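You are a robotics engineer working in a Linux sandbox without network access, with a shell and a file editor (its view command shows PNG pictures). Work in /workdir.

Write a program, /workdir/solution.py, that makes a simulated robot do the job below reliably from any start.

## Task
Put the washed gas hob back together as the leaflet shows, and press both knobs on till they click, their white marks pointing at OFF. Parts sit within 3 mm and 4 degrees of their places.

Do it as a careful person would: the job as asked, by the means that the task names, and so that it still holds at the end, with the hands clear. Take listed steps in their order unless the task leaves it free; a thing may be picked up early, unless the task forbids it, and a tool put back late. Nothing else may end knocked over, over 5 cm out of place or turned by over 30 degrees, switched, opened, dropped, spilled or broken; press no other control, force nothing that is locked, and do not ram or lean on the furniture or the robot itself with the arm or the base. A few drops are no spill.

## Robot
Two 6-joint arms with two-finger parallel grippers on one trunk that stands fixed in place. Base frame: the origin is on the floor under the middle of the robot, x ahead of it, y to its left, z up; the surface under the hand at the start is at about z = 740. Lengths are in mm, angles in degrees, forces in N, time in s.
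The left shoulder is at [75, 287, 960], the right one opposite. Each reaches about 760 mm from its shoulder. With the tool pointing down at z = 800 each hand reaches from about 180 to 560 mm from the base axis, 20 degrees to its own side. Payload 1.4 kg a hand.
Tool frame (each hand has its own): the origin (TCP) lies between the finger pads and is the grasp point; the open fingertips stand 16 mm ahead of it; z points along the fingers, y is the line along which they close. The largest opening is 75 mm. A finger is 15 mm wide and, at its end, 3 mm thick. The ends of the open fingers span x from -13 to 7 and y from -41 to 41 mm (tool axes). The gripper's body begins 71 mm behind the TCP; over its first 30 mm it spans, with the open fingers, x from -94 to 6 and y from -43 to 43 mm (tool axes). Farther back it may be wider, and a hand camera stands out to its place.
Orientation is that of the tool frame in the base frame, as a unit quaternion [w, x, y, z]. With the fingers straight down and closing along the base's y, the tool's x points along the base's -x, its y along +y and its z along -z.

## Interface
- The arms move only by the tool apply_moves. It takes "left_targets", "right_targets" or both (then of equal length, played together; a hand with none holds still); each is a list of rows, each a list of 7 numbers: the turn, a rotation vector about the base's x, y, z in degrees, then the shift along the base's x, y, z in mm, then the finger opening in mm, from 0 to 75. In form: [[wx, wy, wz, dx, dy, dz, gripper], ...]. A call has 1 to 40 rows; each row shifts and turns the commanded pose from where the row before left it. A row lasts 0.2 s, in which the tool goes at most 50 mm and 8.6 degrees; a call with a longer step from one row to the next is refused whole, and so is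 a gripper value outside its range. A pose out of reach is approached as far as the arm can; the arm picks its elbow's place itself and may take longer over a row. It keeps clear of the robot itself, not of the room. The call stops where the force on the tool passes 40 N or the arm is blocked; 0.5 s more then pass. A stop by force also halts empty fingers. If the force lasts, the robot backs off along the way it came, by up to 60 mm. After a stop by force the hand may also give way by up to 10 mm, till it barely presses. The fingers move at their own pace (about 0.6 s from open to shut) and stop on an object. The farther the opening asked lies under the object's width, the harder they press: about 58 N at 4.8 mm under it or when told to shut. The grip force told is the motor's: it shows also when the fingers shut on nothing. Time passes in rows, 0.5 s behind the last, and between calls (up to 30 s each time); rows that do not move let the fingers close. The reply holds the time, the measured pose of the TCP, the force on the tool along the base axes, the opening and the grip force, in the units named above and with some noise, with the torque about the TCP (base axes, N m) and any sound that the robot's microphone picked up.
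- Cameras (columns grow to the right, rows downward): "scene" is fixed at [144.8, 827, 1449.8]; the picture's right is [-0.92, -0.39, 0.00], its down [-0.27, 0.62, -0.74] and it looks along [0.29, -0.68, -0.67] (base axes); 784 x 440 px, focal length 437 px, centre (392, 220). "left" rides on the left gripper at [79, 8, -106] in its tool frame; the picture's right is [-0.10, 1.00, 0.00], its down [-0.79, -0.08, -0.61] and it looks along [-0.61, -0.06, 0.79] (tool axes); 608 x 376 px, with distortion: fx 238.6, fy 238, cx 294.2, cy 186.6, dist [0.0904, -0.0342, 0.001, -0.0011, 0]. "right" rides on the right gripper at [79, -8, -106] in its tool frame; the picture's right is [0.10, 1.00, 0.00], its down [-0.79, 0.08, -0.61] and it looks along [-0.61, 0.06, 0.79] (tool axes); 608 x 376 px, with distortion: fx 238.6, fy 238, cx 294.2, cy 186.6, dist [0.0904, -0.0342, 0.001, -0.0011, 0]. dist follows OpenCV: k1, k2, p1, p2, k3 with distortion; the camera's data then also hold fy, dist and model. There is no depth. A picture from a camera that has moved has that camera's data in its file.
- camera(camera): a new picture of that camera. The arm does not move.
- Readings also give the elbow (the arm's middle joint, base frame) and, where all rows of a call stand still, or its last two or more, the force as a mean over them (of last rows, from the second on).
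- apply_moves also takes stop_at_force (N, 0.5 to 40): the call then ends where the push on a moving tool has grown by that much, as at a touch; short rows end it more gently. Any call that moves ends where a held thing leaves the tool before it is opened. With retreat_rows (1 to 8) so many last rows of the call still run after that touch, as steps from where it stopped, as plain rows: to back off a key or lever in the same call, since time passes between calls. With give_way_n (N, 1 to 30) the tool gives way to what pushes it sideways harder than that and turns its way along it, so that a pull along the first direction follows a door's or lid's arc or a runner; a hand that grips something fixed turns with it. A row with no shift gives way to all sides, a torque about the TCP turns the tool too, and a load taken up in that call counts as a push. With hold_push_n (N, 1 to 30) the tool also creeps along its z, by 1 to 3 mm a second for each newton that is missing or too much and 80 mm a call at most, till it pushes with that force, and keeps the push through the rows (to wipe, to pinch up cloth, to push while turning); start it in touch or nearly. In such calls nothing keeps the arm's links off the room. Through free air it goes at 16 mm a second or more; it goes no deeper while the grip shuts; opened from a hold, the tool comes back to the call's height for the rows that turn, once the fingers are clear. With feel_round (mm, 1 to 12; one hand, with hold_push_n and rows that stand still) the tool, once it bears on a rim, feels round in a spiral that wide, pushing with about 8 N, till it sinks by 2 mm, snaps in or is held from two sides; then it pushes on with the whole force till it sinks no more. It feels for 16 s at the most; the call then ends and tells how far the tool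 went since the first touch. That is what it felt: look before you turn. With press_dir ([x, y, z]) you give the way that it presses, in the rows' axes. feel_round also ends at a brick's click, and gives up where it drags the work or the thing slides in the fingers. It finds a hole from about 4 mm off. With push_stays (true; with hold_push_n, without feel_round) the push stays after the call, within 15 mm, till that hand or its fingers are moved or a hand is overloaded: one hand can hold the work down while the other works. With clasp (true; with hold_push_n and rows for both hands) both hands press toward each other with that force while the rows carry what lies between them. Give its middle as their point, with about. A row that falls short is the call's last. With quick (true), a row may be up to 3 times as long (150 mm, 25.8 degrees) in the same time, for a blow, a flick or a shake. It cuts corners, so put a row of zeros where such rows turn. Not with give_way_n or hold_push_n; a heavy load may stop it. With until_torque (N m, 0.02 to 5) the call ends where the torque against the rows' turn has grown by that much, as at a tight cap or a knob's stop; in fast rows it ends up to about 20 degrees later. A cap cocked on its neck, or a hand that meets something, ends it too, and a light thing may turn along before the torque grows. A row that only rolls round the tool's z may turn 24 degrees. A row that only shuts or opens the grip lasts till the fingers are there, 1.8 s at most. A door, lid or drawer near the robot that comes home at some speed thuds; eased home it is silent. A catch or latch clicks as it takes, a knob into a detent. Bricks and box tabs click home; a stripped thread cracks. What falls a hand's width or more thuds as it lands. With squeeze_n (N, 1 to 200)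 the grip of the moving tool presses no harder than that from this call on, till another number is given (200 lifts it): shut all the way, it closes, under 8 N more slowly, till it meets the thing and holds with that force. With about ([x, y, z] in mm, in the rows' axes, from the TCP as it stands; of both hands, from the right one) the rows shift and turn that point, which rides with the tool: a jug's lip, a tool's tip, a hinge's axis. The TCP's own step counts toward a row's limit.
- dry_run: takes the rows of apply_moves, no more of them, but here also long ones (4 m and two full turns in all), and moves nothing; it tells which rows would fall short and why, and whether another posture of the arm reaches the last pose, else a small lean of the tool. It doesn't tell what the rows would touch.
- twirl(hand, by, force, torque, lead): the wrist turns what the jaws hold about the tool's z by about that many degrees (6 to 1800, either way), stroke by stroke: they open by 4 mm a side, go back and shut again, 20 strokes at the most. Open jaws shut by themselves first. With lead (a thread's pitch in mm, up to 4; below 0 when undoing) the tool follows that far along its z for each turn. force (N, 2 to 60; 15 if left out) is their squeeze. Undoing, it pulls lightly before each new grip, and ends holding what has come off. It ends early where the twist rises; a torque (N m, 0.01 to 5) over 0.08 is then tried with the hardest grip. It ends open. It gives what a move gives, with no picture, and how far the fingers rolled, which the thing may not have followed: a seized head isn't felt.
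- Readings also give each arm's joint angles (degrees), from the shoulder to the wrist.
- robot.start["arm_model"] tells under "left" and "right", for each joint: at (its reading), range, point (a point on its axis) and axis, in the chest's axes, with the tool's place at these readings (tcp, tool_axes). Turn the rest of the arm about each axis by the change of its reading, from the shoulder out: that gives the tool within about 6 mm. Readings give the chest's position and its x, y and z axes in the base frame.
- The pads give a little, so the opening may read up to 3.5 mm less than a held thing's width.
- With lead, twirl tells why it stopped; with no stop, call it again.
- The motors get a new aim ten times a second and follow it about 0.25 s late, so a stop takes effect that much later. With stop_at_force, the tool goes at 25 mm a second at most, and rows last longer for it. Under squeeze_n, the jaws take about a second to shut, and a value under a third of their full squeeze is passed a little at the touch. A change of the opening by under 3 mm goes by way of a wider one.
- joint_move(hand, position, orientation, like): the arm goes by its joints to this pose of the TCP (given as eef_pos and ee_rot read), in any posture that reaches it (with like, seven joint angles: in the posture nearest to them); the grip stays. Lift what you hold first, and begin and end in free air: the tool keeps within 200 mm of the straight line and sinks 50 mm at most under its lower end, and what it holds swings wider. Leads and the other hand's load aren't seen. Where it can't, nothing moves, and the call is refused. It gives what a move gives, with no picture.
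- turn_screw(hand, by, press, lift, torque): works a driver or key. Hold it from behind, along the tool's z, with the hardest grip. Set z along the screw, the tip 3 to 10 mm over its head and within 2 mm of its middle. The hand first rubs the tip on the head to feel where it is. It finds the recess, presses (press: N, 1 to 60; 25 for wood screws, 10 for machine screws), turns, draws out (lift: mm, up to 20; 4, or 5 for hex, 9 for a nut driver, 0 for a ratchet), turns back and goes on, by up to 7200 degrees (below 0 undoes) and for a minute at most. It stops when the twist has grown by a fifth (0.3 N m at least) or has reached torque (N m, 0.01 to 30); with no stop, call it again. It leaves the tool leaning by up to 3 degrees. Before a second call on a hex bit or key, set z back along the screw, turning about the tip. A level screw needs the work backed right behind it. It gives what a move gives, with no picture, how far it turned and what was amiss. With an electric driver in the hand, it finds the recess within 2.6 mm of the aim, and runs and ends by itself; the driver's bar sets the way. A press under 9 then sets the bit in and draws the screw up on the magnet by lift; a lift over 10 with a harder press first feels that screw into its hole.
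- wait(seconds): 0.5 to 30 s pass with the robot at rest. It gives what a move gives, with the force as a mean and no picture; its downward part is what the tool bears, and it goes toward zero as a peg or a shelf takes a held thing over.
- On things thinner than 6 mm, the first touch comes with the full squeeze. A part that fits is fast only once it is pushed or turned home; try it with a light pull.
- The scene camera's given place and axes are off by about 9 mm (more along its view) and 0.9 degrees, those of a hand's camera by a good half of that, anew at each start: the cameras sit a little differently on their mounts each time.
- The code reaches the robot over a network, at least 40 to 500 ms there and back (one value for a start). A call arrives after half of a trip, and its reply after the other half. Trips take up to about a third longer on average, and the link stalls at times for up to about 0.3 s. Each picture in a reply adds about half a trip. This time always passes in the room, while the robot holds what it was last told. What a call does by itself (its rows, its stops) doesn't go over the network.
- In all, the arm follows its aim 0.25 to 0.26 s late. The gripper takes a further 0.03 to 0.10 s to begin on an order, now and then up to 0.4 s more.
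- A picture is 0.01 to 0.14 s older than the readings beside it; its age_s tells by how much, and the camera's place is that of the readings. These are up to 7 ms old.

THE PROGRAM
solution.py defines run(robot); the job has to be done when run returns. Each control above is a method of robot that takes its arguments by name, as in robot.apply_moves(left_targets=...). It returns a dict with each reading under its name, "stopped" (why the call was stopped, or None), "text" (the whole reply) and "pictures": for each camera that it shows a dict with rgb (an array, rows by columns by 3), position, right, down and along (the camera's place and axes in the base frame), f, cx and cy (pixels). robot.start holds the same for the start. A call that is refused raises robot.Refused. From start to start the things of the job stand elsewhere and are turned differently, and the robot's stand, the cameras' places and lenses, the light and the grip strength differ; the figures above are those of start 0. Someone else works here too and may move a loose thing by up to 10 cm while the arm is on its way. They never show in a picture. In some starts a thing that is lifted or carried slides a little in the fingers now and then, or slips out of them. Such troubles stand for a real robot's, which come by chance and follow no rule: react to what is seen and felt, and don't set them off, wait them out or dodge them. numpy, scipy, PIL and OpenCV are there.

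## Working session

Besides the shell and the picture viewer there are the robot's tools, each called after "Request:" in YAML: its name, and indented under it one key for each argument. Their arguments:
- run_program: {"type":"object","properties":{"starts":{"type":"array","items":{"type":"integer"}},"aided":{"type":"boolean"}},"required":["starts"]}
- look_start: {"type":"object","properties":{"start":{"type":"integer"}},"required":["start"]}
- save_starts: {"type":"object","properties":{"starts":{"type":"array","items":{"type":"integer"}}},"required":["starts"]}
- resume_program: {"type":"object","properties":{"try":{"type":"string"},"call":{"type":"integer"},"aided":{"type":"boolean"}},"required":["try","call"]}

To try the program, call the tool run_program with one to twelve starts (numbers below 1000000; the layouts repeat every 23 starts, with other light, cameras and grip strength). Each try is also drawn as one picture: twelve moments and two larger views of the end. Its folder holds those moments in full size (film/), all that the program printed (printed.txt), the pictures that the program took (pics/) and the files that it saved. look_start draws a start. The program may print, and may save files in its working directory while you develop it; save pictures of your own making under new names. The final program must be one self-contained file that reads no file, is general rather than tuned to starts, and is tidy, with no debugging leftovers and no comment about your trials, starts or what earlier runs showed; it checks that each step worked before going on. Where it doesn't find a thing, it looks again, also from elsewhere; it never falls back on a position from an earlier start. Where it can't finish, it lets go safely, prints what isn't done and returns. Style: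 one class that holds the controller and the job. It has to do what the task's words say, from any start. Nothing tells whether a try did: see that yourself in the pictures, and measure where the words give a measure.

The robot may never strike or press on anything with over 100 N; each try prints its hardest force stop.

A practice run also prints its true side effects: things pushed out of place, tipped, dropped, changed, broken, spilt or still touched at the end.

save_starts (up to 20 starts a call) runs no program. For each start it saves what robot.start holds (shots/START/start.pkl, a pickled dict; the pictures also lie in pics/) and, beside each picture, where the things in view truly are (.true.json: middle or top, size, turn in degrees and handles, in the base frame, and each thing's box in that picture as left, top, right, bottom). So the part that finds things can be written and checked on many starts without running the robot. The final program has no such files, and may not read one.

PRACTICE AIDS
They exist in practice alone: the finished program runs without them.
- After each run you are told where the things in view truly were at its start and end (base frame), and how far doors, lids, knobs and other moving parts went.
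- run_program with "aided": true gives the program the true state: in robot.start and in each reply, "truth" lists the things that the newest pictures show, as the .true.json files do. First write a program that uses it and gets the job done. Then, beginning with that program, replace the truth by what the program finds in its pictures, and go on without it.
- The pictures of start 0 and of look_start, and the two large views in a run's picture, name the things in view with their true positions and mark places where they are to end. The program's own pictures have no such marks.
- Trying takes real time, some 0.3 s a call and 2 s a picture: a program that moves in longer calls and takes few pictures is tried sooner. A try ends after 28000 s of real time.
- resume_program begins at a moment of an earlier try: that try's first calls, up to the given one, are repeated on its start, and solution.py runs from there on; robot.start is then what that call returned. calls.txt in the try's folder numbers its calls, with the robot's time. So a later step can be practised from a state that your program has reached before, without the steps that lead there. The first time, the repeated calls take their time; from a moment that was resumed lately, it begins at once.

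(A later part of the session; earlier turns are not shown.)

```bash
cd /workdir && sed -n 1,520p solution.py
```

```text
"""Puts a gas hob back together with two soft arms.

The hand cameras fit edge models of the hob and its parts to each picture. The hob also serves as the
calibration target that tells where each hand truly is. Every part is picked, lined up over its seat by
sight, lowered and checked, in the order of the leaflet; the knobs are pressed on till they click.
Where the spindles lie out of reach, the hob is drawn nearer for the last steps and pushed back afterwards.
"""
from functools import lru_cache
from types import SimpleNamespace

import cv2
import numpy as np
from scipy.spatial import ConvexHull, cKDTree
from scipy.spatial.transform import Rotation

# ---------------------------------------------------------------- poses (4 x 4 matrices, mm)


def unit(v):
    return v / np.maximum(np.linalg.norm(v, axis=-1, keepdims=True), 1e-12)


def rot(vector):
    """Rotation matrix of a rotation vector in radians."""
    return cv2.Rodrigues(np.asarray(vector, float))[0]


def rotvec(matrix):
    return Rotation.from_matrix(matrix).as_rotvec()


def pose(at=(0, 0, 0), turn=None, yaw=0.0):
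    out = np.eye(4)
    out[:3, :3] = rot([0, 0, np.radians(yaw)]) if turn is None else turn
    out[:3, 3] = at
    return out


def inv(p):
    return pose(-p[:3, :3].T @ p[:3, 3], p[:3, :3].T)


def apply(p, points):
    return np.asarray(points, float) @ p[:3, :3].T + p[:3, 3]


def lifted(p, height):
    return pose((0, 0, height)) @ p


def nudged(p, step):
    """The pose shifted by step[:3] and turned by step[3:], both in its own axes."""
    return p @ pose(step[:3], rot(step[3:6]))


def offset(a, b):
    """The step that nudges pose a to pose b."""
    d = inv(a) @ b
    return np.r_[d[:3, 3], rotvec(d[:3, :3])]


def yaw_of(p):
    return np.degrees(np.arctan2(p[1, 0] - p[0, 1], p[0, 0] + p[1, 1]))


def lean_of(p):
    return np.degrees(np.arccos(np.clip(p[2, 2], -1, 1)))


def wrap(angle, period=360.0):
    return (angle + period / 2) % period - period / 2


def jacobian(place_of, x):
    """How the pose place_of(x) is nudged by each element of x."""
    place = place_of(x)
    return np.array([offset(place, place_of(x + step)) for step in np.eye(len(x)) * 1e-5]).T * 1e5


def spread(mm, degrees):
    """Information matrix of a pose with these standard deviations along and about its axes."""
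    return np.diag(1 / np.r_[np.ones(3) * mm, np.radians(np.ones(3) * degrees)] ** 2)


# ---------------------------------------------------------------- solid models

BLACK, GLOSS, BRASS, METAL, PLATE, WHITE, HAND, NOTHING = range(8)
SHADE = np.array([0, 1, 1, 2, 2, 3, 0, 2])      # the surfaces ranked by brightness


def lathe(tone, profile, at=(0, 0), faint=()):
    """A turned body of one tone, or one a stretch. Its (r, z) profile runs anticlockwise; faint corners don't show."""
    return SimpleNamespace(tone=tone, profile=np.array(profile, float), at=np.array(at, float), faint=faint)


def hull(tone, corners, pitch=3.0):
    """A convex body around these corners."""
    return SimpleNamespace(tone=tone, corners=np.array(corners, float), pitch=pitch)


def box(tone, xs, ys, zs, yaw=0.0, pitch=3.0):
    return hull(tone, apply(pose(yaw=yaw), [(x, y, z) for x in xs for y in ys for z in zs]), pitch)


def solid(*bodies):
    """Joins bodies to a model: faces to cast rays on, and points with tangents along its edges."""
    cones, planes, points, tangents = [], [], [], []
    for body in bodies:
        if hasattr(body, "profile"):
            for i, (r, z) in enumerate(body.profile):
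                if r > 0 and i not in body.faint:
                    a = np.linspace(0, 2 * np.pi, int(16 + 1.5 * r + .01), endpoint=False) + .1
                    points.append(np.c_[body.at[0] + r * np.cos(a), body.at[1] + r * np.sin(a), z + 0 * a])
                    tangents.append(np.c_[-np.sin(a), np.cos(a), 0 * a])
            tones = np.broadcast_to(body.tone, len(body.profile) - 1)
            cones += [[*body.at, *a, *b, tone] for a, b, tone in zip(body.profile, body.profile[1:], tones)]
            continue
        shell = ConvexHull(body.corners)
        planes.append((np.unique(shell.equations.round(6), axis=0), body.tone))
        edges = {tuple(sorted(set(shell.simplices[i]) & set(shell.simplices[j])))
                 for i, near in enumerate(shell.neighbors) for j in near
                 if shell.equations[i, :3] @ shell.equations[j, :3] < .999}
        for a, b in (body.corners[list(e)] for e in sorted(edges)):
            count = int(np.linalg.norm(b - a) / body.pitch + .51)
            points.append(a + (b - a) * (np.arange(count)[:, None] + .5) / max(count, 1))
            tangents.append(np.tile(unit(b - a), (count, 1)))
    points = np.vstack(points)
    centre = (points.min(0) + points.max(0)) / 2
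    return SimpleNamespace(cones=np.array(cones).reshape(-1, 7), planes=planes, points=points, centre=centre,
                           tangents=np.vstack(tangents), radius=np.linalg.norm(points - centre, axis=1).max() + 3)


def edges_of(model, eye):
    """Points and tangents of the model's edges and of its outlines as seen from eye."""
    points, tangents = [model.points], [model.tangents]
    for x, y, r0, z0, r1, z1, _ in model.cones[model.cones[:, 5] - model.cones[:, 3] > 2.2]:
        cosine = (r0 + (r1 - r0) * (eye[2] - z0) / (z1 - z0)) / np.hypot(eye[0] - x, eye[1] - y)
        if abs(cosine) < 1:
            count = int((z1 - z0) / 1.5 + .01)
            share = (np.arange(count)[:, None] + .5) / count
            for a in np.arctan2(eye[1] - y, eye[0] - x) + np.arccos(cosine) * np.array([-1, 1]):
                low = np.array([x + r0 * np.cos(a), y + r0 * np.sin(a), z0])
                high = np.array([x + r1 * np.cos(a), y + r1 * np.sin(a), z1])
                points.append(low + share * (high - low))
                tangents.append(np.tile(unit(high - low), (count, 1)))
    return np.vstack(points), np.vstack(tangents)


def cast(model, eye, rays):
    """For each ray from eye: how many ray lengths away it meets the model, and the tone there."""
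    depth, tone = np.full(len(rays), np.inf), np.full(len(rays), NOTHING)
    near = np.linalg.norm(np.cross(unit(rays), model.centre - eye), axis=1) < model.radius
    if not near.any():
        return depth, tone
    rays, hits, tones = rays[near], [], []
    with np.errstate(divide="ignore", invalid="ignore"):
        if len(model.cones):
            x, y, r0, z0, r1, z1, cone_tones = model.cones.T
            dx, dy, dz = rays.T[:, :, None]
            ex, ey, ez = eye[0] - x, eye[1] - y, eye[2] - z0
            flat = z1 == z0
            slope = (r1 - r0) / np.where(flat, 1, z1 - z0)
            r = r0 + slope * ez
            a, b = dx * dx + dy * dy - (slope * dz) ** 2, dx * ex + dy * ey - slope * dz * r
            root = np.sqrt(b * b - a * (ex * ex + ey * ey - r * r))
            t = np.where(flat, -ez / dz, (-b - np.sign(z1 - z0) * root) / a)
            share = np.where(flat, (np.hypot(ex + t * dx, ey + t * dy) - r0) / (r1 - r0), (ez + t * dz) / (z1 - z0))
            hits.append(np.where((t > 0) & (share >= 0) & (share <= 1), t, np.inf))
            tones += list(cone_tones)
        for planes, plane_tone in model.planes:
            rate = rays @ planes[:, :3].T
            t = -(planes[:, :3] @ eye + planes[:, 3]) / rate
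            enter, leave = np.where(rate < 0, t, -np.inf).max(1), np.where(rate >= 0, t, np.inf).min(1)
            hits.append(np.where((enter < leave) & (enter > 0), enter, np.inf)[:, None])
            tones.append(plane_tone)
    hits = np.hstack(hits)
    depth[near] = hits.min(1)
    tone[near] = np.where(np.isfinite(depth[near]), np.array(tones, int)[hits.argmin(1)], NOTHING)
    return depth, tone


def cast_all(things, xy):
    """Depth and tone at these image-plane points; things are (model, pose in the camera) pairs."""
    rays = np.c_[xy, np.ones(len(xy))]
    depth, tone = np.full(len(xy), np.inf), np.full(len(xy), NOTHING)
    for model, place in things:
        d, t = cast(model, inv(place)[:3, 3], rays @ place[:3, :3])
        tone, depth = np.where(d < depth, t, tone), np.minimum(d, depth)
    return depth, tone


# ---------------------------------------------------------------- fitting models to pictures


def camera_pose(picture):
    u, _, vt = np.linalg.svd(np.array([picture["right"], picture["down"], picture["along"]]).T)
    return pose(picture["position"], u @ vt)


def develop(picture):
    """A picture made ready for measuring: a grey plane, one in which even gleaming brass is dark, and the lens."""
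    rgb = cv2.GaussianBlur(np.asarray(picture["rgb"], np.float32), (0, 0), .6)
    light = np.maximum(np.percentile(rgb[:len(rgb) // 2], 75, axis=(0, 1)), .6 * np.percentile(rgb, 90, axis=(0, 1)))
    rgb *= 140 / np.maximum(light, 20).astype(np.float32)
    return SimpleNamespace(rgb=rgb, grey=rgb @ np.float32([.3, .5, .2]), blue=rgb @ np.float32([-.6, -.15, 1]),
                           f=np.array([picture["f"], picture.get("fy", picture["f"])]),
                           centre=np.array([picture["cx"], picture["cy"]]), dist=picture.get("dist", np.zeros(5)))


def pixels(view, xy):
    """Pixel places of image-plane points (x / z, y / z)."""
    k1, k2, p1, p2, k3 = view.dist
    x, y = xy[..., 0], xy[..., 1]
    r2 = np.minimum(x * x + y * y, 2.6)
    scale = 1 + r2 * (k1 + r2 * (k2 + r2 * k3))
    bent = np.stack([x * scale + 2 * p1 * x * y + p2 * (r2 + 2 * x * x),
                     y * scale + 2 * p2 * x * y + p1 * (r2 + 2 * y * y)], -1)
    return bent * view.f + view.centre


def unbend(view, uv):
    """Image-plane points of pixel places."""
    xy = (uv - view.centre) / view.f
    for _ in range(8):
        xy = xy + .9 * (uv - pixels(view, xy)) / view.f
    return xy


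def in_frame(view, uv, margin=3):
    return ((uv > margin) & (uv < np.array(view.grey.shape[::-1]) - 1 - margin)).all(-1)


def sample(plane, uv):
    return cv2.remap(plane, uv.astype(np.float32), None, cv2.INTER_LINEAR, borderMode=cv2.BORDER_REPLICATE)


def flatten(place, points, tangents):
    """Image-plane places and normals of edge points, and their depths."""
    p, t = apply(place, points), tangents @ place[:3, :3].T
    xy = p[:, :2] / np.maximum(p[:, 2:], 1)
    along = unit(t[:, :2] - xy * t[:, 2:])
    return xy, np.c_[-along[:, 1], along[:, 0]], p[:, 2]


def visible_edges(view, model, place, others, clearance=3.0):
    """The model's edge points that the camera sees, with the sense of the contrast expected across them."""
    points, tangents = edges_of(model, inv(place)[:3, 3])
    xy, normals, z = flatten(place, points, tangents)
    index = np.flatnonzero((z > 20) & in_frame(view, pixels(view, xy)))
    xy, normals, z = xy[index], normals[index] / view.f[0], z[index]
    sides = np.vstack([xy - .7 * normals, xy + .7 * normals])
    depth, tone = (a.reshape(2, -1) for a in cast_all([(model, place), *others], sides))
    own = cast_all([(model, place)], np.vstack([xy, sides]))[0].reshape(3, -1)
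    wide = np.vstack([xy - clearance * normals, xy + clearance * normals])
    cover = cast_all(others, wide)[0].reshape(2, -1)
    sense = np.sign(SHADE[tone[1]] - SHADE[tone[0]])
    keep = (own[0] > z - .8) & (np.abs(own[1:] - z).min(0) < 4 + z / 40) & (cover.min(0) > z - 2)
    keep &= (depth.max(0) > z - 4) & (SHADE[tone].max(0) > 0)
    index = index[keep]
    return SimpleNamespace(index=index, points=points[index], tangents=tangents[index], sense=sense[keep],
                           brass=((tone == BRASS).any(0) & (SHADE[tone].min(0) > 0))[keep],
                           sure=np.where((sense == 0) | (SHADE[tone].max(0) < 2), .3, 1)[keep])


def share_in_frame(view, model, place):
    return in_frame(view, pixels(view, flatten(place, model.points, model.tangents)[0])).mean()


def share_in_sight(view, model, place, others):
    """The share of the model's edges in the picture that these other things leave in sight."""
    left, whole = (len(visible_edges(view, model, place, things).points) for things in (others, ()))
    return left / max(whole, 1)


def edge_profiles(view, edges, place, reach):
    """The contrast in the expected sense along each edge point's normal, at half-pixel steps."""
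    xy, normals, _ = flatten(place, edges.points, edges.tangents)
    steps = np.arange(-2 * reach - 2, 2 * reach + 3) / 2
    uv = pixels(view, xy[:, None] + normals[:, None] * steps[:, None] / view.f[0])
    values = np.where(edges.brass[:, None], sample(view.blue, uv), sample(view.grey, uv))
    slope = (values[:, 2:] - values[:, :-2]) * in_frame(view, uv[:, 1:-1], 0)
    return xy, normals, steps[1:-1], np.where(edges.sense[:, None] == 0, np.abs(slope), slope * edges.sense[:, None])


def match_edges(view, edges, place, reach):
    """Where each edge lies in the picture (image plane), its normal, and the weight of that find."""
    xy, normals, steps, slope = edge_profiles(view, edges, place, reach)
    left, mid, right = slope[:, :-2], slope[:, 1:-1], slope[:, 2:]
    merit = np.where((mid >= left) & (mid > right) & (mid > 2.5), np.sqrt(np.abs(mid)), 0)
    merit *= np.exp(-.5 * (steps[1:-1] / (.7 * reach)) ** 2)
    best = np.arange(len(xy)), merit.argmax(1)
    bend = np.minimum(left[best] - 2 * mid[best] + right[best], -1e-6)
    shift = steps[1:-1][best[1]] + np.clip(.25 * (left[best] - right[best]) / bend, -.5, .5)
    weight = (merit[best] > 0) * np.clip(mid[best] / 14, 0, 1) * np.where(edges.sense == 0, .6, 1)
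    return xy + normals * shift[:, None] / view.f[0], normals, weight


def edge_errors(view, place, points, found, normals):
    """Pixel distances from model points to their finds, and their rates with a nudge of the pose."""
    p = apply(place, points)
    xy = p[:, :2] / p[:, 2:]
    rate = np.c_[normals, -(normals * xy).sum(1)] * view.f[0] / p[:, 2:] @ place[:3, :3]
    return ((found - xy) * normals).sum(1) * view.f[0], np.c_[rate, np.cross(points, rate)]


def fit(view, model, place, prior, others=(), reaches=(8, 5, 3, 2, 2), start=None):
    """Fits the model's pose in the camera to the picture's edges, held to `place` by the information `prior`.

    Gives the pose, the information that the picture adds, and the share and count of edge points that agree.
    """
    now = place if start is None else start
    failed = SimpleNamespace(place=now, info=np.zeros((6, 6)), share=0.0, count=0, seen=0)
    for reach in reaches:
        edges = visible_edges(view, model, now, others)
        if len(edges.points) < 8:
            return failed
        found, normals, weight = match_edges(view, edges, now, reach)
        swell = 0.0     # blur moves every dark-to-light edge a little toward one side
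        for scale in np.array([.6, .4, .3, .25]) * reach:
            error, rate = edge_errors(view, now, edges.points, found, normals)
            error, rate = error - swell * edges.sense, np.c_[rate, edges.sense]
            w = weight / (1 + (error / scale) ** 2) ** 2 * .25 / scale ** 2
            info = rate.T @ (rate * w[:, None])
            info[6, 6] += 25
            pull = rate.T @ (w * error) + np.r_[prior @ offset(now, place), -25 * swell]
            step = np.linalg.solve(info + np.pad(prior, (0, 1)), pull)
            now, swell = nudged(now, step), swell + step[6]
    agree = (np.abs(error) < 1) & (weight > .15)
    return SimpleNamespace(place=now, info=info[:6, :6] - np.outer(info[6, :6], info[6, :6]) / info[6, 6],
                           share=np.average(agree, weights=edges.sure), count=agree.sum(), seen=len(agree))


def slopes(view, others, brass):
    """The picture's brightness slopes, cut to a length under 1, and zero where these known things are in sight."""
    smooth = cv2.GaussianBlur(view.blue if brass else view.grey, (0, 0), 1.0)
    slope = np.dstack([cv2.Sobel(smooth, cv2.CV_32F, 1, 0), cv2.Sobel(smooth, cv2.CV_32F, 0, 1)]) / 8
    slope /= np.sqrt((slope ** 2).sum(2, keepdims=True) + 2.0 ** 2)
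    return cv2.copyMakeBorder((slope * uncovered(view, others)[..., None])[1:-1, 1:-1], 1, 1, 1, 1, cv2.BORDER_CONSTANT)


def uncovered(view, things):
    """A mask of the pixels in which none of these things is in sight."""
    rows, columns = view.grey.shape
    uv = np.stack(np.meshgrid(np.arange(1.5, columns, 4), np.arange(1.5, rows, 4)), -1)
    free = np.isinf(cast_all(things, unbend(view, uv.reshape(-1, 2)))[0]).reshape(uv.shape[:2])
    return cv2.erode(cv2.resize(np.uint8(free), (columns, rows), interpolation=cv2.INTER_NEAREST), np.ones((5, 5)))


def scan(view, slope, model, place, span):
    """Slides the model over the plane it stands on. Gives how well it matches at best (up to 1), and that pose."""
    edges = visible_edges(view, model, place, ())
    if len(edges.points) < 16:
        return 0.0, place
    some = np.linspace(0, len(edges.points) - 1, 56).astype(int)
    normals, sense = flatten(place, edges.points[some], edges.tangents[some])[1], edges.sense[some]
    steps = np.arange(-span, span, np.linalg.norm(place[:3, 3]) / 110)
    shifts = np.stack(np.meshgrid(steps, steps), -1).reshape(-1, 2)
    p = np.float32(apply(place, edges.points[some]) + (shifts @ place[:3, :2].T)[:, None])
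    found = sample(slope, pixels(view, p[..., :2] / np.maximum(p[..., 2:], 1)))
    across = found[..., 0] * normals[:, 0] + found[..., 1] * normals[:, 1]
    along = found[..., 1] * normals[:, 0] - found[..., 0] * normals[:, 1]
    score = np.average(across * np.where(sense == 0, across, np.abs(across) * sense) - along ** 2, 1, edges.sure[some])
    return score.max(), place @ pose((*shifts[score.argmax()], 0))


def dark_spots(view, others):
    """Image-plane places of the most marked small spots that are darker than all around them."""
    light, depths = np.log(view.grey + 10), []
    for radius in (4, 6, 9, 13, 18):
        circle = cv2.circle(np.zeros((2 * radius + 1,) * 2, np.uint8), (radius, radius), radius, 1)
        around = cv2.erode(cv2.GaussianBlur(light, (0, 0), 1), circle)
        depths.append(around - cv2.GaussianBlur(light, (0, 0), radius / 4))
    depth = cv2.GaussianBlur(np.max(depths, axis=0), (0, 0), 1) * uncovered(view, others)
    rows, columns = np.nonzero((depth == cv2.dilate(depth, np.ones((11, 11)))) & (depth > .15))
    return unbend(view, np.c_[columns, rows][np.argsort(-depth[rows, columns])[:40]])


# ---------------------------------------------------------------- the hob and its parts

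TABLE, PLATE_HEIGHT = 740.0, 51.0
HOB_HALF = np.array([190.0, 122.5])

# The hob's frame: the origin in the middle of its plate, x to the right and y to the back, as in the leaflet.
BURNERS = [(-93.0, 36.0), (93.0, 36.0)]
SPINDLES = [(-93.0, -86.0), (93.0, -86.0)]
SOCKETS = np.array([(x + 66 * i, y + 66 * j) for x, y in BURNERS for i, j in ((1, 1), (-1, 1), (-1, -1), (1, -1))])
HOB = solid(box(PLATE, (-187, 187), (-120, 120), (-39, 0), pitch=9),
            *[lathe(METAL, [(24, 0), (24, 17.5), (22.5, 19), (bore + 1, 19), (bore, 18), (bore, 0)], at, (2, 3, 5))
              for at, bore in zip(BURNERS, (16.2, 11.55))],
            *[lathe(BLACK, [(9.3, 0), (9.3, 6.4), (5.1, 6.4), (5.1, 0)], at) for at in SOCKETS],
            *[lathe([METAL, METAL, BRASS, BRASS], [(12.4, 0), (11, 7), (3, 7), (3, 21.7), (0, 21.7)], at)
              for at in SPINDLES])

RING = solid(lathe([BLACK, BLACK, GLOSS, BLACK, GLOSS, BLACK],
                   [(25.1, 0), (51.7, 0), (56, 16), (52.8, 16), (48.9, 3), (25.1, 3), (25.1, 0)], faint=(6,)))
BEZEL = solid(lathe(METAL, [(13, 0), (20, 0), (19, 9), (13, 9), (13, 0)], faint=(0,)))
KNOB = solid(lathe(BLACK, [(0, 0), (16.85, 0), (15.7, 17.35), (0, 17.35)]),
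             hull(BLACK, [(i * x, j * y, z) for i in (1, -1) for j in (1, -1) for x, y, z in (
                 (5.35, 13.7, 17.35), (4.15, 14.9, 17.35),
                 (5.35, 13.7, 28.6), (4.15, 14.9, 28.6), (4.15, 13.7, 29.8))], pitch=1.5),
             box(WHITE, (-2.15, 2.15), (1.9, 13.65), (29.25, 30), pitch=1.2))
SUPPORT = solid(*[body for yaw in range(0, 360, 90) for body in (
    box(BLACK, (-69.6, 69.6), (62.3, 69.6), (25.4, 33.6), yaw, pitch=4),
    box(BLACK, (-3, 3), (34.6, 69.3), (35.3, 49.5), yaw),
    lathe(BLACK, [(0, 0), (2.5, 0), (3.9, 2), (3.9, 25.4)], apply(pose(yaw=yaw), (66, 66, 0))[:2], faint=(3,)))])


def crown(radius, spigot, bore):
    profile = [(bore, 0), (spigot, 0), (spigot, 8.2), (radius, 8.2), (radius, 19), (bore, 19), (bore, 0)]
    return solid(lathe(BRASS, profile, faint=(0, 2)))


def cap(radius, spigot):
    profile = [(0, 0), (spigot, 0), (spigot, 7.1), (radius, 7.1), (radius, 14.8), (.6 * radius, 15.8), (0, 16.5)]
    return solid(lathe(BLACK, profile, faint=(2, 5)))


def kind(name, model, weight, seats, level, engage, width, tip, grips=((0, 0, 0),), period=0):
    """One kind of part, with its weight in newtons.

    seats, level: where its underside belongs, in the hob's frame.
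    engage: how far above that it first meets its seat.
    width, tip, grips: its width between the fingers, how high the fingertips stand over its underside,
        and the spots where it can be gripped (ahead and to the left of its middle, as the hand faces; the hand's roll).
    period: the turn after which it looks the same; 0 for a round part.
    """
    return SimpleNamespace(name=name, model=model, weight=weight, seats=[pose((*at, level)) for at in seats],
                           engage=engage, width=width, tip=tip, grips=grips, period=period, brass="crown" in name,
                           height=model.points[:, 2].max(), radius=np.hypot(*model.points[:, :2].T).max(),
                           opening=min(width + (22 if width > 10 else 16), 75))


KINDS = [
    kind("drip ring", RING, 1.1, BURNERS, 0, 19, 3.5, 5.5, grips=((0, 51.4, -15), (0, -51.4, 15))),
    kind("large burner crown", crown(29, 15.2, 12.7), 1.5, BURNERS[:1], 11, 8, 58, 7),
    kind("small burner crown", crown(22, 10.5, 8.4), 1.0, BURNERS[1:], 11, 8, 44, 9.7),
    kind("large burner cap", cap(29.3, 12), 1.6, BURNERS[:1], 23, 7, 59, 7.8),
    kind("small burner cap", cap(22.3, 7.6), 1.0, BURNERS[1:], 23, 7, 45, 7.8),
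    kind("pan support", SUPPORT, 4.4, BURNERS, 0, 6.5, 6, 32, grips=((-47, 0, 0),), period=90),
    kind("knob bezel", BEZEL, 0.3, SPINDLES, 0, 7, 40, 1.5),
    kind("hob knob", KNOB, 0.4, SPINDLES, 9, 13, 33, 5, period=360),
]
STEPS = [(kind, index) for kind in KINDS for index in range(len(kind.seats))]


def hob_guesses(view, others):
    """Poses of the hob in the camera that would explain eight dark spots as its sockets."""
    camera, spots = view.camera, dark_spots(view, others)
    rays = np.c_[spots, np.ones(len(spots))] @ camera[:3, :3].T
    flat = (rays[:, 0] + 1j * rays[:, 1]) * (camera[2, 3] - TABLE - PLATE_HEIGHT) / np.maximum(-rays[:, 2], .05)
    sockets, matches = SOCKETS @ [1, 1j], {}
    for i, j in np.argwhere(np.abs(np.abs(flat[:, None] - flat) - 135) < 35):
        for k in range(4):
            laid = flat[i] + (sockets - sockets[k]) * (flat[j] - flat[i]) / (sockets[(k + 1) % 4] - sockets[k])
            gaps = np.abs(laid[:, None] - flat)
            nearest = tuple(np.where(gaps.min(1) < 20, gaps.argmin(1), -1))
            matches[nearest] = max(np.maximum(1 - (gaps.min(1) / 25) ** 2, 0).sum(), matches.get(nearest, 0))
    guesses = []
    for nearest in map(np.array, sorted(matches, key=matches.get, reverse=True)[:4]):
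        if (nearest >= 0).sum() >= 4:
            points = np.c_[SOCKETS, np.full(8, 4.0)][nearest >= 0]
            _, turn, at = cv2.solvePnP(points, spots[nearest[nearest >= 0]], np.eye(3), None, flags=cv2.SOLVEPNP_SQPNP)
            guess = pose(at.ravel(), rot(turn.ravel()))
            guesses += [guess, guess @ pose((0, 2 * BURNERS[0][1], 0), yaw=180)]
    return guesses


def mark_fits(view, place):
    """Whether the picture allows a knob's white mark to be on that end of its bar where this pose has it."""
    p = apply(place, [[(x, end * y, 30) for x in (-1, 0, 1) for y in (5, 8, 11)] for end in (1, -1)])
    here, opposite = sample(view.grey, pixels(view, p[..., :2] / p[..., 2:])).mean(1)
    return here > opposite - 10


def colour_fits(view, kind, place, others):
    """Whether the picture shows this kind's colour where the part would be."""
    if kind.model is SUPPORT:
        return True
    steps = np.linspace(-1.5, 1.5, 21) * kind.radius
    p = apply(place, [(x, y, kind.height / 2) for x in steps for y in steps])
    xy = p[:, :2] / np.maximum(p[:, 2:], 1)
    xy = xy[in_frame(view, pixels(view, xy))]
    own, other = cast_all([(kind.model, place)], xy)[0], cast_all(others, xy)[0]
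    if (own < other).sum() < 5 or np.isinf(own).sum() < 5:
        return False
    rgb = sample(view.rgb, pixels(view, xy)[None])[0]
    red, green, blue = np.median(rgb[own < other], axis=0) / np.percentile(rgb[np.isinf(own)], 70, axis=0)
    if kind.model is BEZEL and green < .4 or kind.model is KNOB and green > .55:
        return False
    return kind.brass == (red - blue > .16 * (red + blue) + .03)


# ---------------------------------------------------------------- the arms

DOWN = np.diag([-1.0, 1.0, -1.0])
SHOULDER_OFFSET, UPPER_ARM, FOREARM, FOREARM_CRANK, WRIST = 20.0, 264.0, 252.2, np.radians(13.76), 74.0
WRIST_TO_TCP = np.array([44.0, 0.0, 167.0])
# The elbow is kept well bent, since a stretched arm is unsteady and falls short of its readings.
JOINT_LOW, JOINT_HIGH = np.radians([[-100, -30, 31, -88, -88, -118], [100, 118, 168, 88, 88, 118]])


def facing(azimuth, tilt):
    """The tool's axes: pointing down, then tilted forward and swung to the azimuth."""
    return rot([0, 0, np.radians(azimuth)]) @ rot([0, -np.radians(tilt), 0]) @ DOWN


def forward(shoulder, q):
    """The tool's pose at joint angles q (swing, shoulder, elbow, pitch, roll, twist)."""
    bends = np.array([q[1], q[1] + q[2] - FOREARM_CRANK, q[1] + q[2] + q[3]])
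    links = np.array([UPPER_ARM, FOREARM, WRIST])
    swing = rot([0, 0, q[0]])
    axes = swing @ rot([0, bends[2] - np.pi, 0]) @ rot([q[4], 0, 0]) @ rot([0, 0, q[5]]) @ DOWN
    wrist = swing @ [SHOULDER_OFFSET + links @ np.sin(bends), 0, links @ np.cos(bends)]
    return pose(shoulder + wrist + axes @ WRIST_TO_TCP, axes)


def inverse(shoulder, tool):
    """The joint angles for a pose of the tool; beyond reach, the elbow's falls under its range."""
    x, y, z = tool[:3, 3] - tool[:3, :3] @ WRIST_TO_TCP - shoulder
    swing = np.arctan2(y, x)
```

```bash
cd /workdir && sed -n 520,900p solution.py
```

```text
    swing = np.arctan2(y, x)
    m = rot([0, 0, -swing]) @ tool[:3, :3] @ DOWN
    pitch = np.pi + np.arctan2(m[0, 2], m[2, 2])
    out, up = np.hypot(x, y) - SHOULDER_OFFSET - WRIST * np.sin(pitch), z - WRIST * np.cos(pitch)
    cosine = (out * out + up * up - UPPER_ARM ** 2 - FOREARM ** 2) / (2 * UPPER_ARM * FOREARM)
    bend = np.arccos(np.clip(cosine, -1, 1))
    lift = np.arctan2(out, up) - np.arctan2(FOREARM * np.sin(bend), UPPER_ARM + FOREARM * np.cos(bend))
    elbow = bend + FOREARM_CRANK - max(cosine - 1, 0)
    return np.array([swing, lift, elbow, pitch - lift - elbow, -np.arcsin(m[1, 2]), np.arctan2(m[1, 0], m[1, 1])])


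# An arm's calibration: what lies between its readings and the truth, with the values and spreads expected.
# OFFSETS, SAG and PLAY act on the joints; BASE, MOUNT and LOCAL nudge the shoulder, the camera and the tool.
OFFSETS, SAG, PLAY, BASE, MOUNT, LOCAL, LENGTH = (*[slice(6 * i, 6 * i + 6) for i in range(6)], 36)
EXPECTED = np.r_[np.zeros(12), np.radians([-.15, 0, 0, 0, -.07, 0]), np.zeros(18), -2.0]
DOUBT = np.r_[np.radians([1, 1, 1, 3.5, 3.5, 3.5]),
              np.radians([0, .3, .3, .5, .3, 0]),
              np.radians([.08, .03, .03, .08, .08, .1]),
              30, 30, 10, np.radians([1, 1, 6]),
              3.5, 3.5, 8, np.radians([.5, .5, .5]),
              .5, .5, .5, np.radians([.12, .12, .12]),
              3.0]
SURPRISE = np.r_[np.zeros(18), 3, 3, 0, np.radians([0, 0, .7]), np.zeros(6), 3, 3, 3, np.radians([.4, .4, .4]), 0]
PLAY_WIDTH = np.radians(.15)
STIFFNESS = np.array([80, 80, 80, 10, 10, 10]) * 1000.0      # N mm for each radian that a joint is off its aim


def levers(q):
    """A measure of the arm's own weight on each joint."""
    upper, fore, hand = np.sin([q[1], q[1] + q[2] - FOREARM_CRANK, q[1] + q[2] + q[3]])
    return np.array([0, upper + fore + .4 * hand, fore + .4 * hand, hand, np.sin(q[4]), 0])


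def friction_lag(q):
    """By how much each moving joint trails its aim."""
    return np.radians([.24, .17 + .33 * levers(q)[1], .33, .47, .43, .38])


def yielding(q, point, heading=(0, 0, -1)):
    """How far the joints give way for each newton that pulls at this point of the tool."""
    rates = forward(0, q)[:3, :3] @ jacobian(lambda angles: forward(0, angles) @ pose(point), q)[:3]
    return heading @ rates / STIFFNESS


def droop(q, play, x):
    """By how much the true joint angles lie above their readings."""
    return x[OFFSETS] + x[SAG] * levers(q) + x[PLAY] * play


def true_tool(arm, q, x):
    """The tool's true pose at the joint readings q, by the calibration x."""
    tool = forward(0, q + droop(q, arm.play, x)) @ pose((0, 0, x[LENGTH]))
    return nudged(pose(arm.shoulder), x[BASE]) @ nudged(tool, x[LOCAL])


def joints_for(arm, tool):
    """The joint readings at which the tool truly has this pose."""
    x = arm.calibration
    tool = inv(nudged(pose(arm.shoulder), x[BASE])) @ tool @ inv(nudged(pose((0, 0, x[LENGTH])), x[LOCAL]))
    q = inverse(0, tool)
    return q - droop(q - x[OFFSETS], arm.play, x)


def rates_of(arm, frame):
    """How a frame that rides on the tool shifts and turns with each joint, along and about the world's axes."""
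    axes = (true_tool(arm, arm.q, arm.calibration) @ frame)[:3, :3]
    return np.kron(np.eye(2), axes) @ jacobian(lambda q: true_tool(arm, q, arm.calibration) @ frame, arm.q)


def room_in_joints(q):
    """Degrees from the nearest joint limit."""
    return np.degrees(np.minimum(q - JOINT_LOW, JOINT_HIGH - q).min(-1))


FINGERTIP, PAD = 16.4, np.array([-1.0, 0.0, 10.0])
HAND_BODY = solid(box(HAND, (-94, 7), (-66, 66), (-102, -57), pitch=80))
BODY_FRONT, BODY_SIDE, BODY_TOP = 162, 450, 863         # the plate that carries the arms
BODY = solid(box(HAND, (-100, BODY_FRONT + 5), (-BODY_SIDE, BODY_SIDE), (820, BODY_TOP + 2), pitch=500))


@lru_cache(maxsize=200)
def fingers(opening):
    tip = [(6, 0, 16.4), (6, 2.6, 16.4), (-6.1, 0, 15.4), (6, 7.4, -10.8), (6, 0, -10.8), (-20, 1, -2)]
    root = [(-6.1, 0, 15.4), (6, 7.4, -10.8), (6, 0, -10.8), (6, 22.4, -46.4), (6, 24.2, -59), (6, 3, -59),
            (-48.5, 1.5, -23), (-66, 3, -38), (-66, 3, -59)]
    return solid(*[hull(HAND, [(x, side * (y + opening / 2), z) for x, y, z in corners])
                   for side in (1, -1) for corners in (tip, root)])


def hand_balls(arm, opening):
    """Balls (x, y, z, radius) that stand for the hand; the first twelve make the ends of the fingers."""
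    finger = [(5, 1.5, 15, 1.5), (-6, 1.5, 15, 1.5), (4, 3, 3, 2.5), (-17, 2, 6, 2), (2, 4, -10, 4), (-27, 2, -3, 2),
              (0, 8, -24, 7), (-3, 12, -42, 10), (-38, 3, -13, 3), (-48, 3, -23, 3), (-64, 4, -40, 4)]
    body = [(x, y, z, 12) for x in (-84, -44, -4) for y in (-54, -18, 18, 54) for z in (-70, -95)]
    camera = [(*arm.mount[:3, 3] + [9, 0, -13], 22), (40, 0, -110, 16)]
    motor = [(-44, 0, -130, 42), (-44, 0, -175, 42)]
    both = [(x, side * (y + opening / 2), z, r) for x, y, z, r in finger for side in (1, -1)]
    return np.array(both + body + camera + motor)


def wrist_ball(q):
    """The ball, in the tool's frame, that stands for the motor ahead of the wrist."""
    return [*(rot([0, 0, -q[5]]) @ [60, 0, 0] @ DOWN - WRIST_TO_TCP), 48]


def grasp_pose(kind, at, azimuth, tilt, grip):
    """The tool's pose for gripping a part whose underside is at this point."""
    axes, t = facing(0, tilt), np.radians(tilt)
    spot = pose(at, yaw=azimuth) @ pose((*grip[:2], kind.tip), rot([np.radians(grip[2]), 0, 0]))
    return spot @ pose((-(axes @ PAD)[0], 0, FINGERTIP * np.cos(t) + 6 * abs(np.sin(t))), axes)


# ---------------------------------------------------------------- the controller and the job

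BEARINGS = np.arange(0, 360, 10)
TILTS = (-26, -19, -12, -5, 3, 11, 20, 27, 34, 40, 45, 50, 55, 60)
FREE_SIGHT = unit(np.array([0, -.36, 1]))       # a line of sight that the fingers leave free
LYING_FLAT, LYING_ANYHOW = spread((5, 5, 1.5), (.7, .7, 8)), spread((5, 5, 3), (6, 6, 8))
SLID_ON_TABLE = spread((15, 15, 1), (.3, .3, 8))
STILL = np.radians([.04, .06, .08, .08, .1, .25])       # joint steps too small to bother with
RUN_UP = np.radians(.9)         # a joint sticks and jumps over shorter ways than this
MOST_BIAS = np.radians([.6, 1.2, 1.5, 1.8, 1, 1])
SHOULDER = np.eye(6)[1]
RELAY_COST = 4.0
HOB_END = 159           # how far from its middle a hand takes hold of the hob
KNOB_REACH = 595        # from a shoulder, for a hand that has to come down behind the pan supports
MOUNT_GUESSES = [(x, y, z) for x, y in ((0, 0), (6, 0), (-6, 0), (0, 6), (0, -6)) for z in range(-24, 25, 8)]

# What each arm looks at first: a point (outward, away, up from the hob's middle), distance, swing and tilt.
SURVEY = [(20, 0, 0, 270, -25, 25), (70, -20, 0, 230, 25, 35), (40, -40, 0, 260, 0, 10),
          (110, -200, -50, 310, 0, 5), (340, -180, -50, 310, 0, 5), (330, 50, -50, 310, -15, 15)]


def clearest(finds):
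    return max(finds, key=lambda found: found.quality)


class HobAssembly:
    """Puts the hob together. A step that goes wrong raises RuntimeError, and its part is tried anew."""

    def __init__(self, robot):
        self.robot = robot
        self.arms = [self.new_arm("left", 1), self.new_arm("right", -1)]
        self.hob = None         # the hob's pose; all other poses are measured against it
        self.front = None       # the same, turned so that its y points away from the robot
        self.home = None        # that pose as it was at first
        self.hob_moved = False  # whether the hob's pose is only guessed, since a hand has moved it
        self.wall = -BODY_SIDE - 10     # the wall on the right is no nearer than the robot's plate and the parts allow
        self.parts = []
        self.spots = []         # places on the table where a part has lain
        self.lost_at = None     # where a part was last known to be before it went missing
        self.tried = []         # grasps already tried on the part in work
        self.clicked = False    # whether the last thing heard of a knob was that it took hold

    def new_arm(self, name, side):
        arm = SimpleNamespace(name=name, side=side, shoulder=np.array([60.0, 300 * side, 960]), opening=75, load=None,
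                              calibration=EXPECTED.copy(), doubt=np.diag(DOUBT ** 2), sightings=0, finger_sightings=0,
                              play=np.zeros(6), bias=np.radians([0, -.14, 0, -.07, 0, 0]), parked=False, astray=False)
        arm.q = self.joints_in(self.robot.start, arm)
        arm.command = forward(0, arm.q)
        arm.width = self.robot.start[name + "_gripper_width"]
        arm.last_look = forward(arm.shoulder, arm.q)
        arm.mount = inv(arm.last_look) @ camera_pose(self.robot.start["pictures"][name])
        return arm

    # ------------------------------------------------------------ moving

    @staticmethod
    def joints_in(reply, arm):
        """The arm's joint angles in a reply, sharpened by the finer reading of the tool's position."""
        a = reply[arm.name + "_joint angles"]
        q = np.radians([-arm.side * a[0], a[1], a[3], a[4], arm.side * (a[5] - 90), arm.side * a[6]])
        miss = apply(inv(forward(arm.shoulder, q)), reply[arm.name + "_eef_pos"])
        return q + np.linalg.pinv(jacobian(lambda angles: forward(0, angles), q)[:3], .1) @ miss

    @staticmethod
    def note_joints(arm, q):
        arm.play, arm.q = np.clip(arm.play + (q - arm.q) / PLAY_WIDTH, -1, 1), q

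    def tool(self, arm):
        return true_tool(arm, arm.q, arm.calibration)

    def send(self, arm, aims):
        """Leads the arm's command through these joint angles, a row each, in steps as the robot will round them."""
        rows = []
        for aim in aims:
            goal = forward(0, aim)
            turn, shift = np.degrees(rotvec(goal[:3, :3] @ arm.command[:3, :3].T)), (goal - arm.command)[:3, 3]
            pieces = int(max(np.linalg.norm(turn) / 8, np.linalg.norm(shift) / 45)) + 1
            turn, shift = (turn / pieces).round(2), (shift / pieces).round(1)
            axes = rot(np.radians(pieces * turn)) @ arm.command[:3, :3]
            arm.command = pose(arm.command[:3, 3] + pieces * shift, axes)
            rows += [[*turn.tolist(), *shift.tolist(), float(arm.opening)]] * pieces
        for first in range(0, len(rows), 40):
            trouble = self.heed(arm, self.robot.apply_moves(**{arm.name + "_targets": rows[first:first + 40]}))
            if trouble:
                raise RuntimeError(f"the {arm.name} arm was stopped: {trouble}")
            if arm.load is not None and not self.is_gripped(arm, arm.load):
                raise RuntimeError(f"the {arm.load.kind.name} has slipped out of the fingers")

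    def heed(self, arm, reply):
        """Takes the readings from a move's reply, and tells why the move fell short, if it did."""
        self.listen(reply)
        self.note_joints(arm, self.joints_in(reply, arm))
        arm.posture, arm.width = reply[arm.name + "_joint angles"], reply[arm.name + "_gripper_width"]
        arm.parked = False
        trouble = reply["stopped"] or next((key for key in reply if "hand out of reach" in key), None)
        if trouble:
            arm.command, arm.astray = forward(0, arm.q), True
        return trouble

    def rebase(self, arm):
        """After a stop the arm's command is only roughly known; this commands its present pose outright."""
        arm.command, arm.astray = forward(0, arm.q), False
        turn = np.roll(Rotation.from_matrix(arm.command[:3, :3]).as_quat(), 1)
        self.heed(arm, self.robot.joint_move(hand=arm.name, position=(arm.shoulder + arm.command[:3, 3]).tolist(),
                                             orientation=turn.tolist(), like=list(map(float, arm.posture))))

    def listen(self, reply):
        sounds = str(reply.get("heard"))
        if "snap" in sounds or "pop" in sounds:
            self.clicked = sounds.rfind("snap") > sounds.rfind("pop")
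        return reply

    def relax(self, arm, push=0.0):
        """Eases the aims to where the joints are, so that the hand presses down with no more than so many newtons."""
        self.send(arm, np.linspace(inverse(0, arm.command), arm.q + arm.bias + push * yielding(arm.q, PAD), 8))

    def set_fingers(self, arm, opening):
        arm.opening = opening
        self.heed(arm, self.robot.apply_moves(**{arm.name + "_targets": [[0, 0, 0, 0, 0, 0, float(opening)]] * 2}))

    @staticmethod
    def bearing(arm, q):
        """The aim that holds the joints at these angles, with the load that the hand bears."""
        return q + arm.bias - (0 if arm.load is None else arm.load.kind.weight * yielding(q, arm.grip[:3, 3]))

    def drive(self, arm, waypoints, pace=24, free=True):
        """Moves by the joints through the waypoints, each aimed ahead by its friction, its play and its bias.

        In free air, what a joint misses at the end corrects its bias.
        """
        if arm.astray:
            self.rebase(arm)
        aims = []
        for goal in waypoints:
            sense = np.sign(goal - arm.q) * (np.abs(goal - arm.q) > STILL)
            step = np.abs(sense) * (goal - arm.q - arm.calibration[PLAY] * (sense - arm.play))
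            way = [forward(0, arm.q + share * step) for share in np.linspace(0, 1, 7)]
            count = int(6 * max(max(np.linalg.norm(d[:3]) / pace, np.linalg.norm(d[3:]) / np.radians(pace / 5.5))
                                for d in map(offset, way, way[1:]))) + 1 + 2 * sense.any()
            first, last = (self.bearing(arm, q) + sense * friction_lag(q) for q in (arm.q, arm.q + step))
            aims += [first + (last - first) * (1 - np.cos(np.pi * k / count)) / 2 for k in range(1, count + 1)]
            self.note_joints(arm, arm.q + step)
        end = arm.q
        self.send(arm, aims + aims[-1:])
        if free and np.linalg.norm((forward(0, end) - forward(0, arm.q))[:3, 3]) > 28:
            self.relax(arm)
            raise RuntimeError(f"the {arm.name} hand is held up on its way")
        if free:
            arm.bias = np.clip(arm.bias + .4 * (end - arm.q) * (np.abs(step) > RUN_UP / 2), -MOST_BIAS, MOST_BIAS)

    def trim(self, arm, frame, shift, turn=None):
        """Shifts a frame on the tool a little sideways, and turns it, by the wrist, which is finer than the arm."""
        rates, step = rates_of(arm, frame), np.zeros(6)
        if turn is None:
            step[3:5] = np.linalg.solve(rates[:2, 3:5], shift)
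        else:
            step[3:] = np.linalg.solve(rates[[0, 1, 5], 3:], [*shift, np.radians(turn)])
        step *= np.abs(step) > STILL
        run_up = np.sign(step) * np.maximum(np.abs(step), RUN_UP)
        self.drive(arm, [arm.q + step - run_up, arm.q + step], pace=8)

    def rise(self, arm, height):
        self.drive(arm, [self.reachable(arm, lifted(self.tool(arm), height))], pace=8)

    def reachable(self, arm, tool):
        """Joint angles for this pose, or for one drawn back toward the shoulder as far as the arm needs."""
        back = unit((arm.shoulder - tool[:3, 3]) * [1, 1, 0])
        for distance in range(0, 400, 4):
            q = joints_for(arm, pose(back * distance) @ tool)
            if q[2] > JOINT_LOW[2] + np.radians(6):
                break
        return np.clip(q, JOINT_LOW + np.radians(3), JOINT_HIGH - np.radians(3))

    def travel(self, arm, goal):
        """Goes up, across and down to a pose, no higher than needed to keep clear of everything."""
        for other in self.arms:
            if other is not arm and not other.parked and self.hob is not None:
                self.park(other)
        self.cross(arm, goal)

    def cross(self, arm, goal):
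        start, ways = self.tool(arm), []
        for height in np.arange(min(start[2, 3], goal[2, 3]), max(start[2, 3], goal[2, 3], 1000) + 1, 12):
            a, b = (self.reachable(arm, lifted(p, max(height - p[2, 3], 0))) for p in (start, goal))
            tools = [true_tool(arm, a + share * (b - a), arm.calibration) for share in np.linspace(0, 1, 25)]
            gaps = self.clearance(arm, tools, max(arm.width, arm.opening), walls=False)
            ways.append(((np.maximum(28 - gaps, 0) ** 2).sum(), a, b))
            if gaps.min() > 28:
                break
        _, a, b = min(ways, key=lambda way: way[0])
        self.drive(arm, [a, b, self.reachable(arm, goal)], pace=24 if arm.load is None else 18)

    def park(self, arm):
        middle = 0 if self.hob is None else self.hob[1, 3] / 2
        self.cross(arm, pose((220, max(middle + 380 * arm.side, self.wall + 110), 1020), facing(20 * arm.side, 15)))
        arm.parked = True

    def clearance(self, arm, tools, opening, gripped=None, walls=True):
        """For each pose of the tool, the gap between the hand with its load and all else but the part to be gripped."""
        tools, balls = np.array(tools), hand_balls(arm, opening)
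        if self.hob is None:
            return np.full(len(tools), np.inf)
        if arm.load is not None:
            points = apply(arm.grip, arm.load.kind.model.points[::5])
            balls = np.vstack([balls, np.c_[points, np.zeros(len(points))]])
        q = np.array([joints_for(arm, tool) for tool in tools])
        balls = np.tile(np.vstack([balls, np.zeros(4)]), (len(q), 1, 1))
        balls[:, -1] = [wrist_ball(angles) for angles in q]
        p, own = (np.einsum("nij,nkj->nki", t[:, :3, :3], balls[..., :3]) + t[:, None, :3, 3]
                  for t in (tools, np.array([forward(arm.shoulder, angles) for angles in q])))
        x, y, z = np.moveaxis(apply(inv(self.front), p), -1, 0)
        if gripped is not None:
            z[:, :12] += 14     # fingertips are meant to come close to what the part lies on
        things = [apply(self.hob, HOB.points[HOB.points[:, 2] > 8])]
        things += [apply(part.place, part.kind.model.points) for part in self.parts
                   if part is not gripped and part is not arm.load]
        hob = np.linalg.norm(np.maximum([np.abs(x) - HOB_HALF[0], np.abs(y) - HOB_HALF[1], z], 0), axis=0)
        body = np.linalg.norm(np.maximum([own[..., 0] - BODY_FRONT, own[..., 2] - BODY_TOP], 0), axis=0)
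        leaflet = np.maximum(.87 * (HOB_HALF[1] - y) + .5 * (z + PLATE_HEIGHT), np.abs(x) - 270)
        gaps = [z + PLATE_HEIGHT, hob, body, leaflet, cKDTree(np.vstack(things)).query(p, distance_upper_bound=80)[0]]
        gaps += [p[..., 1] - self.wall, 660 - np.abs(x)] * walls
        return (np.min(gaps, axis=0) - balls[..., 3]).min(1)

    def strain(self, arm, tools, point, opening, gripped=None):
        """What speaks against each pose: joints near their limits, things near the hand, the point out of sight."""
        q = np.array([joints_for(arm, lifted(tool, 15)) for tool in tools])
        room, gap = room_in_joints(q), np.zeros(len(q))
        if (room > 8).any():
            gap[room > 8] = self.clearance(arm, np.array(tools)[room > 8], opening, gripped)
        x, _, z, _ = (np.array(tools) @ arm.mount[:, 3] + [0, 0, 30, 0]).T
        sight = x + (point[0] - 30 - x) * np.maximum(z - BODY_TOP, 0) / np.maximum(z - point[2], 1)
        cost = (np.maximum([(30 - room) / 12, (16 - gap) / 6, (BODY_FRONT + 10 - sight) / 6], 0) ** 2).sum(0)
        cost += 20 * (gap < 1) + ((q[:, [0, 4, 5]] / [1.5, .8, 1.5]) ** 2).sum(1)
        return np.where((room > 8) & (gap > -3), cost, np.inf)

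    # ------------------------------------------------------------ seeing

    def look(self, arm):
        """Takes a picture with the hand's camera and calibrates the arm on what it shows of the hob."""
        picture = self.listen(self.robot.camera(camera=arm.name))["pictures"][arm.name]
        view, tool = develop(picture), camera_pose(picture) @ inv(arm.mount)
        view.arm, view.q = arm, inverse(arm.shoulder, tool)
        moved = offset(arm.last_look, tool)
        fade = np.ones(len(DOUBT))
        fade[LOCAL] = .85 * np.exp(-np.linalg.norm(moved[:3]) / 80 - np.linalg.norm(moved[3:]) / .3)
        arm.calibration, arm.last_look = arm.calibration * fade, tool
        arm.doubt = arm.doubt * np.outer(fade, fade) + np.diag(DOUBT ** 2 * (1 - fade ** 2))
        self.place_camera(view)
        if arm.finger_sightings < 5 and arm.width > 70:
            self.calibrate_on_fingers(view)
        if self.hob_moved:
            self.track_hob(view)
        else:
            self.calibrate_on_hob(view)
        return view

    @staticmethod
    def camera_at(view, x):
        return true_tool(view.arm, view.q, x) @ nudged(view.arm.mount, x[MOUNT])

    def place_camera(self, view):
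        arm = view.arm
        view.camera, view.tool = self.camera_at(view, arm.calibration), inv(nudged(arm.mount, arm.calibration[MOUNT]))
        view.robot = [(fingers(round(arm.width * 2) / 2), view.tool), (HAND_BODY, view.tool), (BODY, inv(view.camera))]

    def scenery(self, view, but=None, hob=True):
        """The known things in a picture, with their poses in the camera."""
        arm, things = view.arm, list(view.robot)
        if hob:
```

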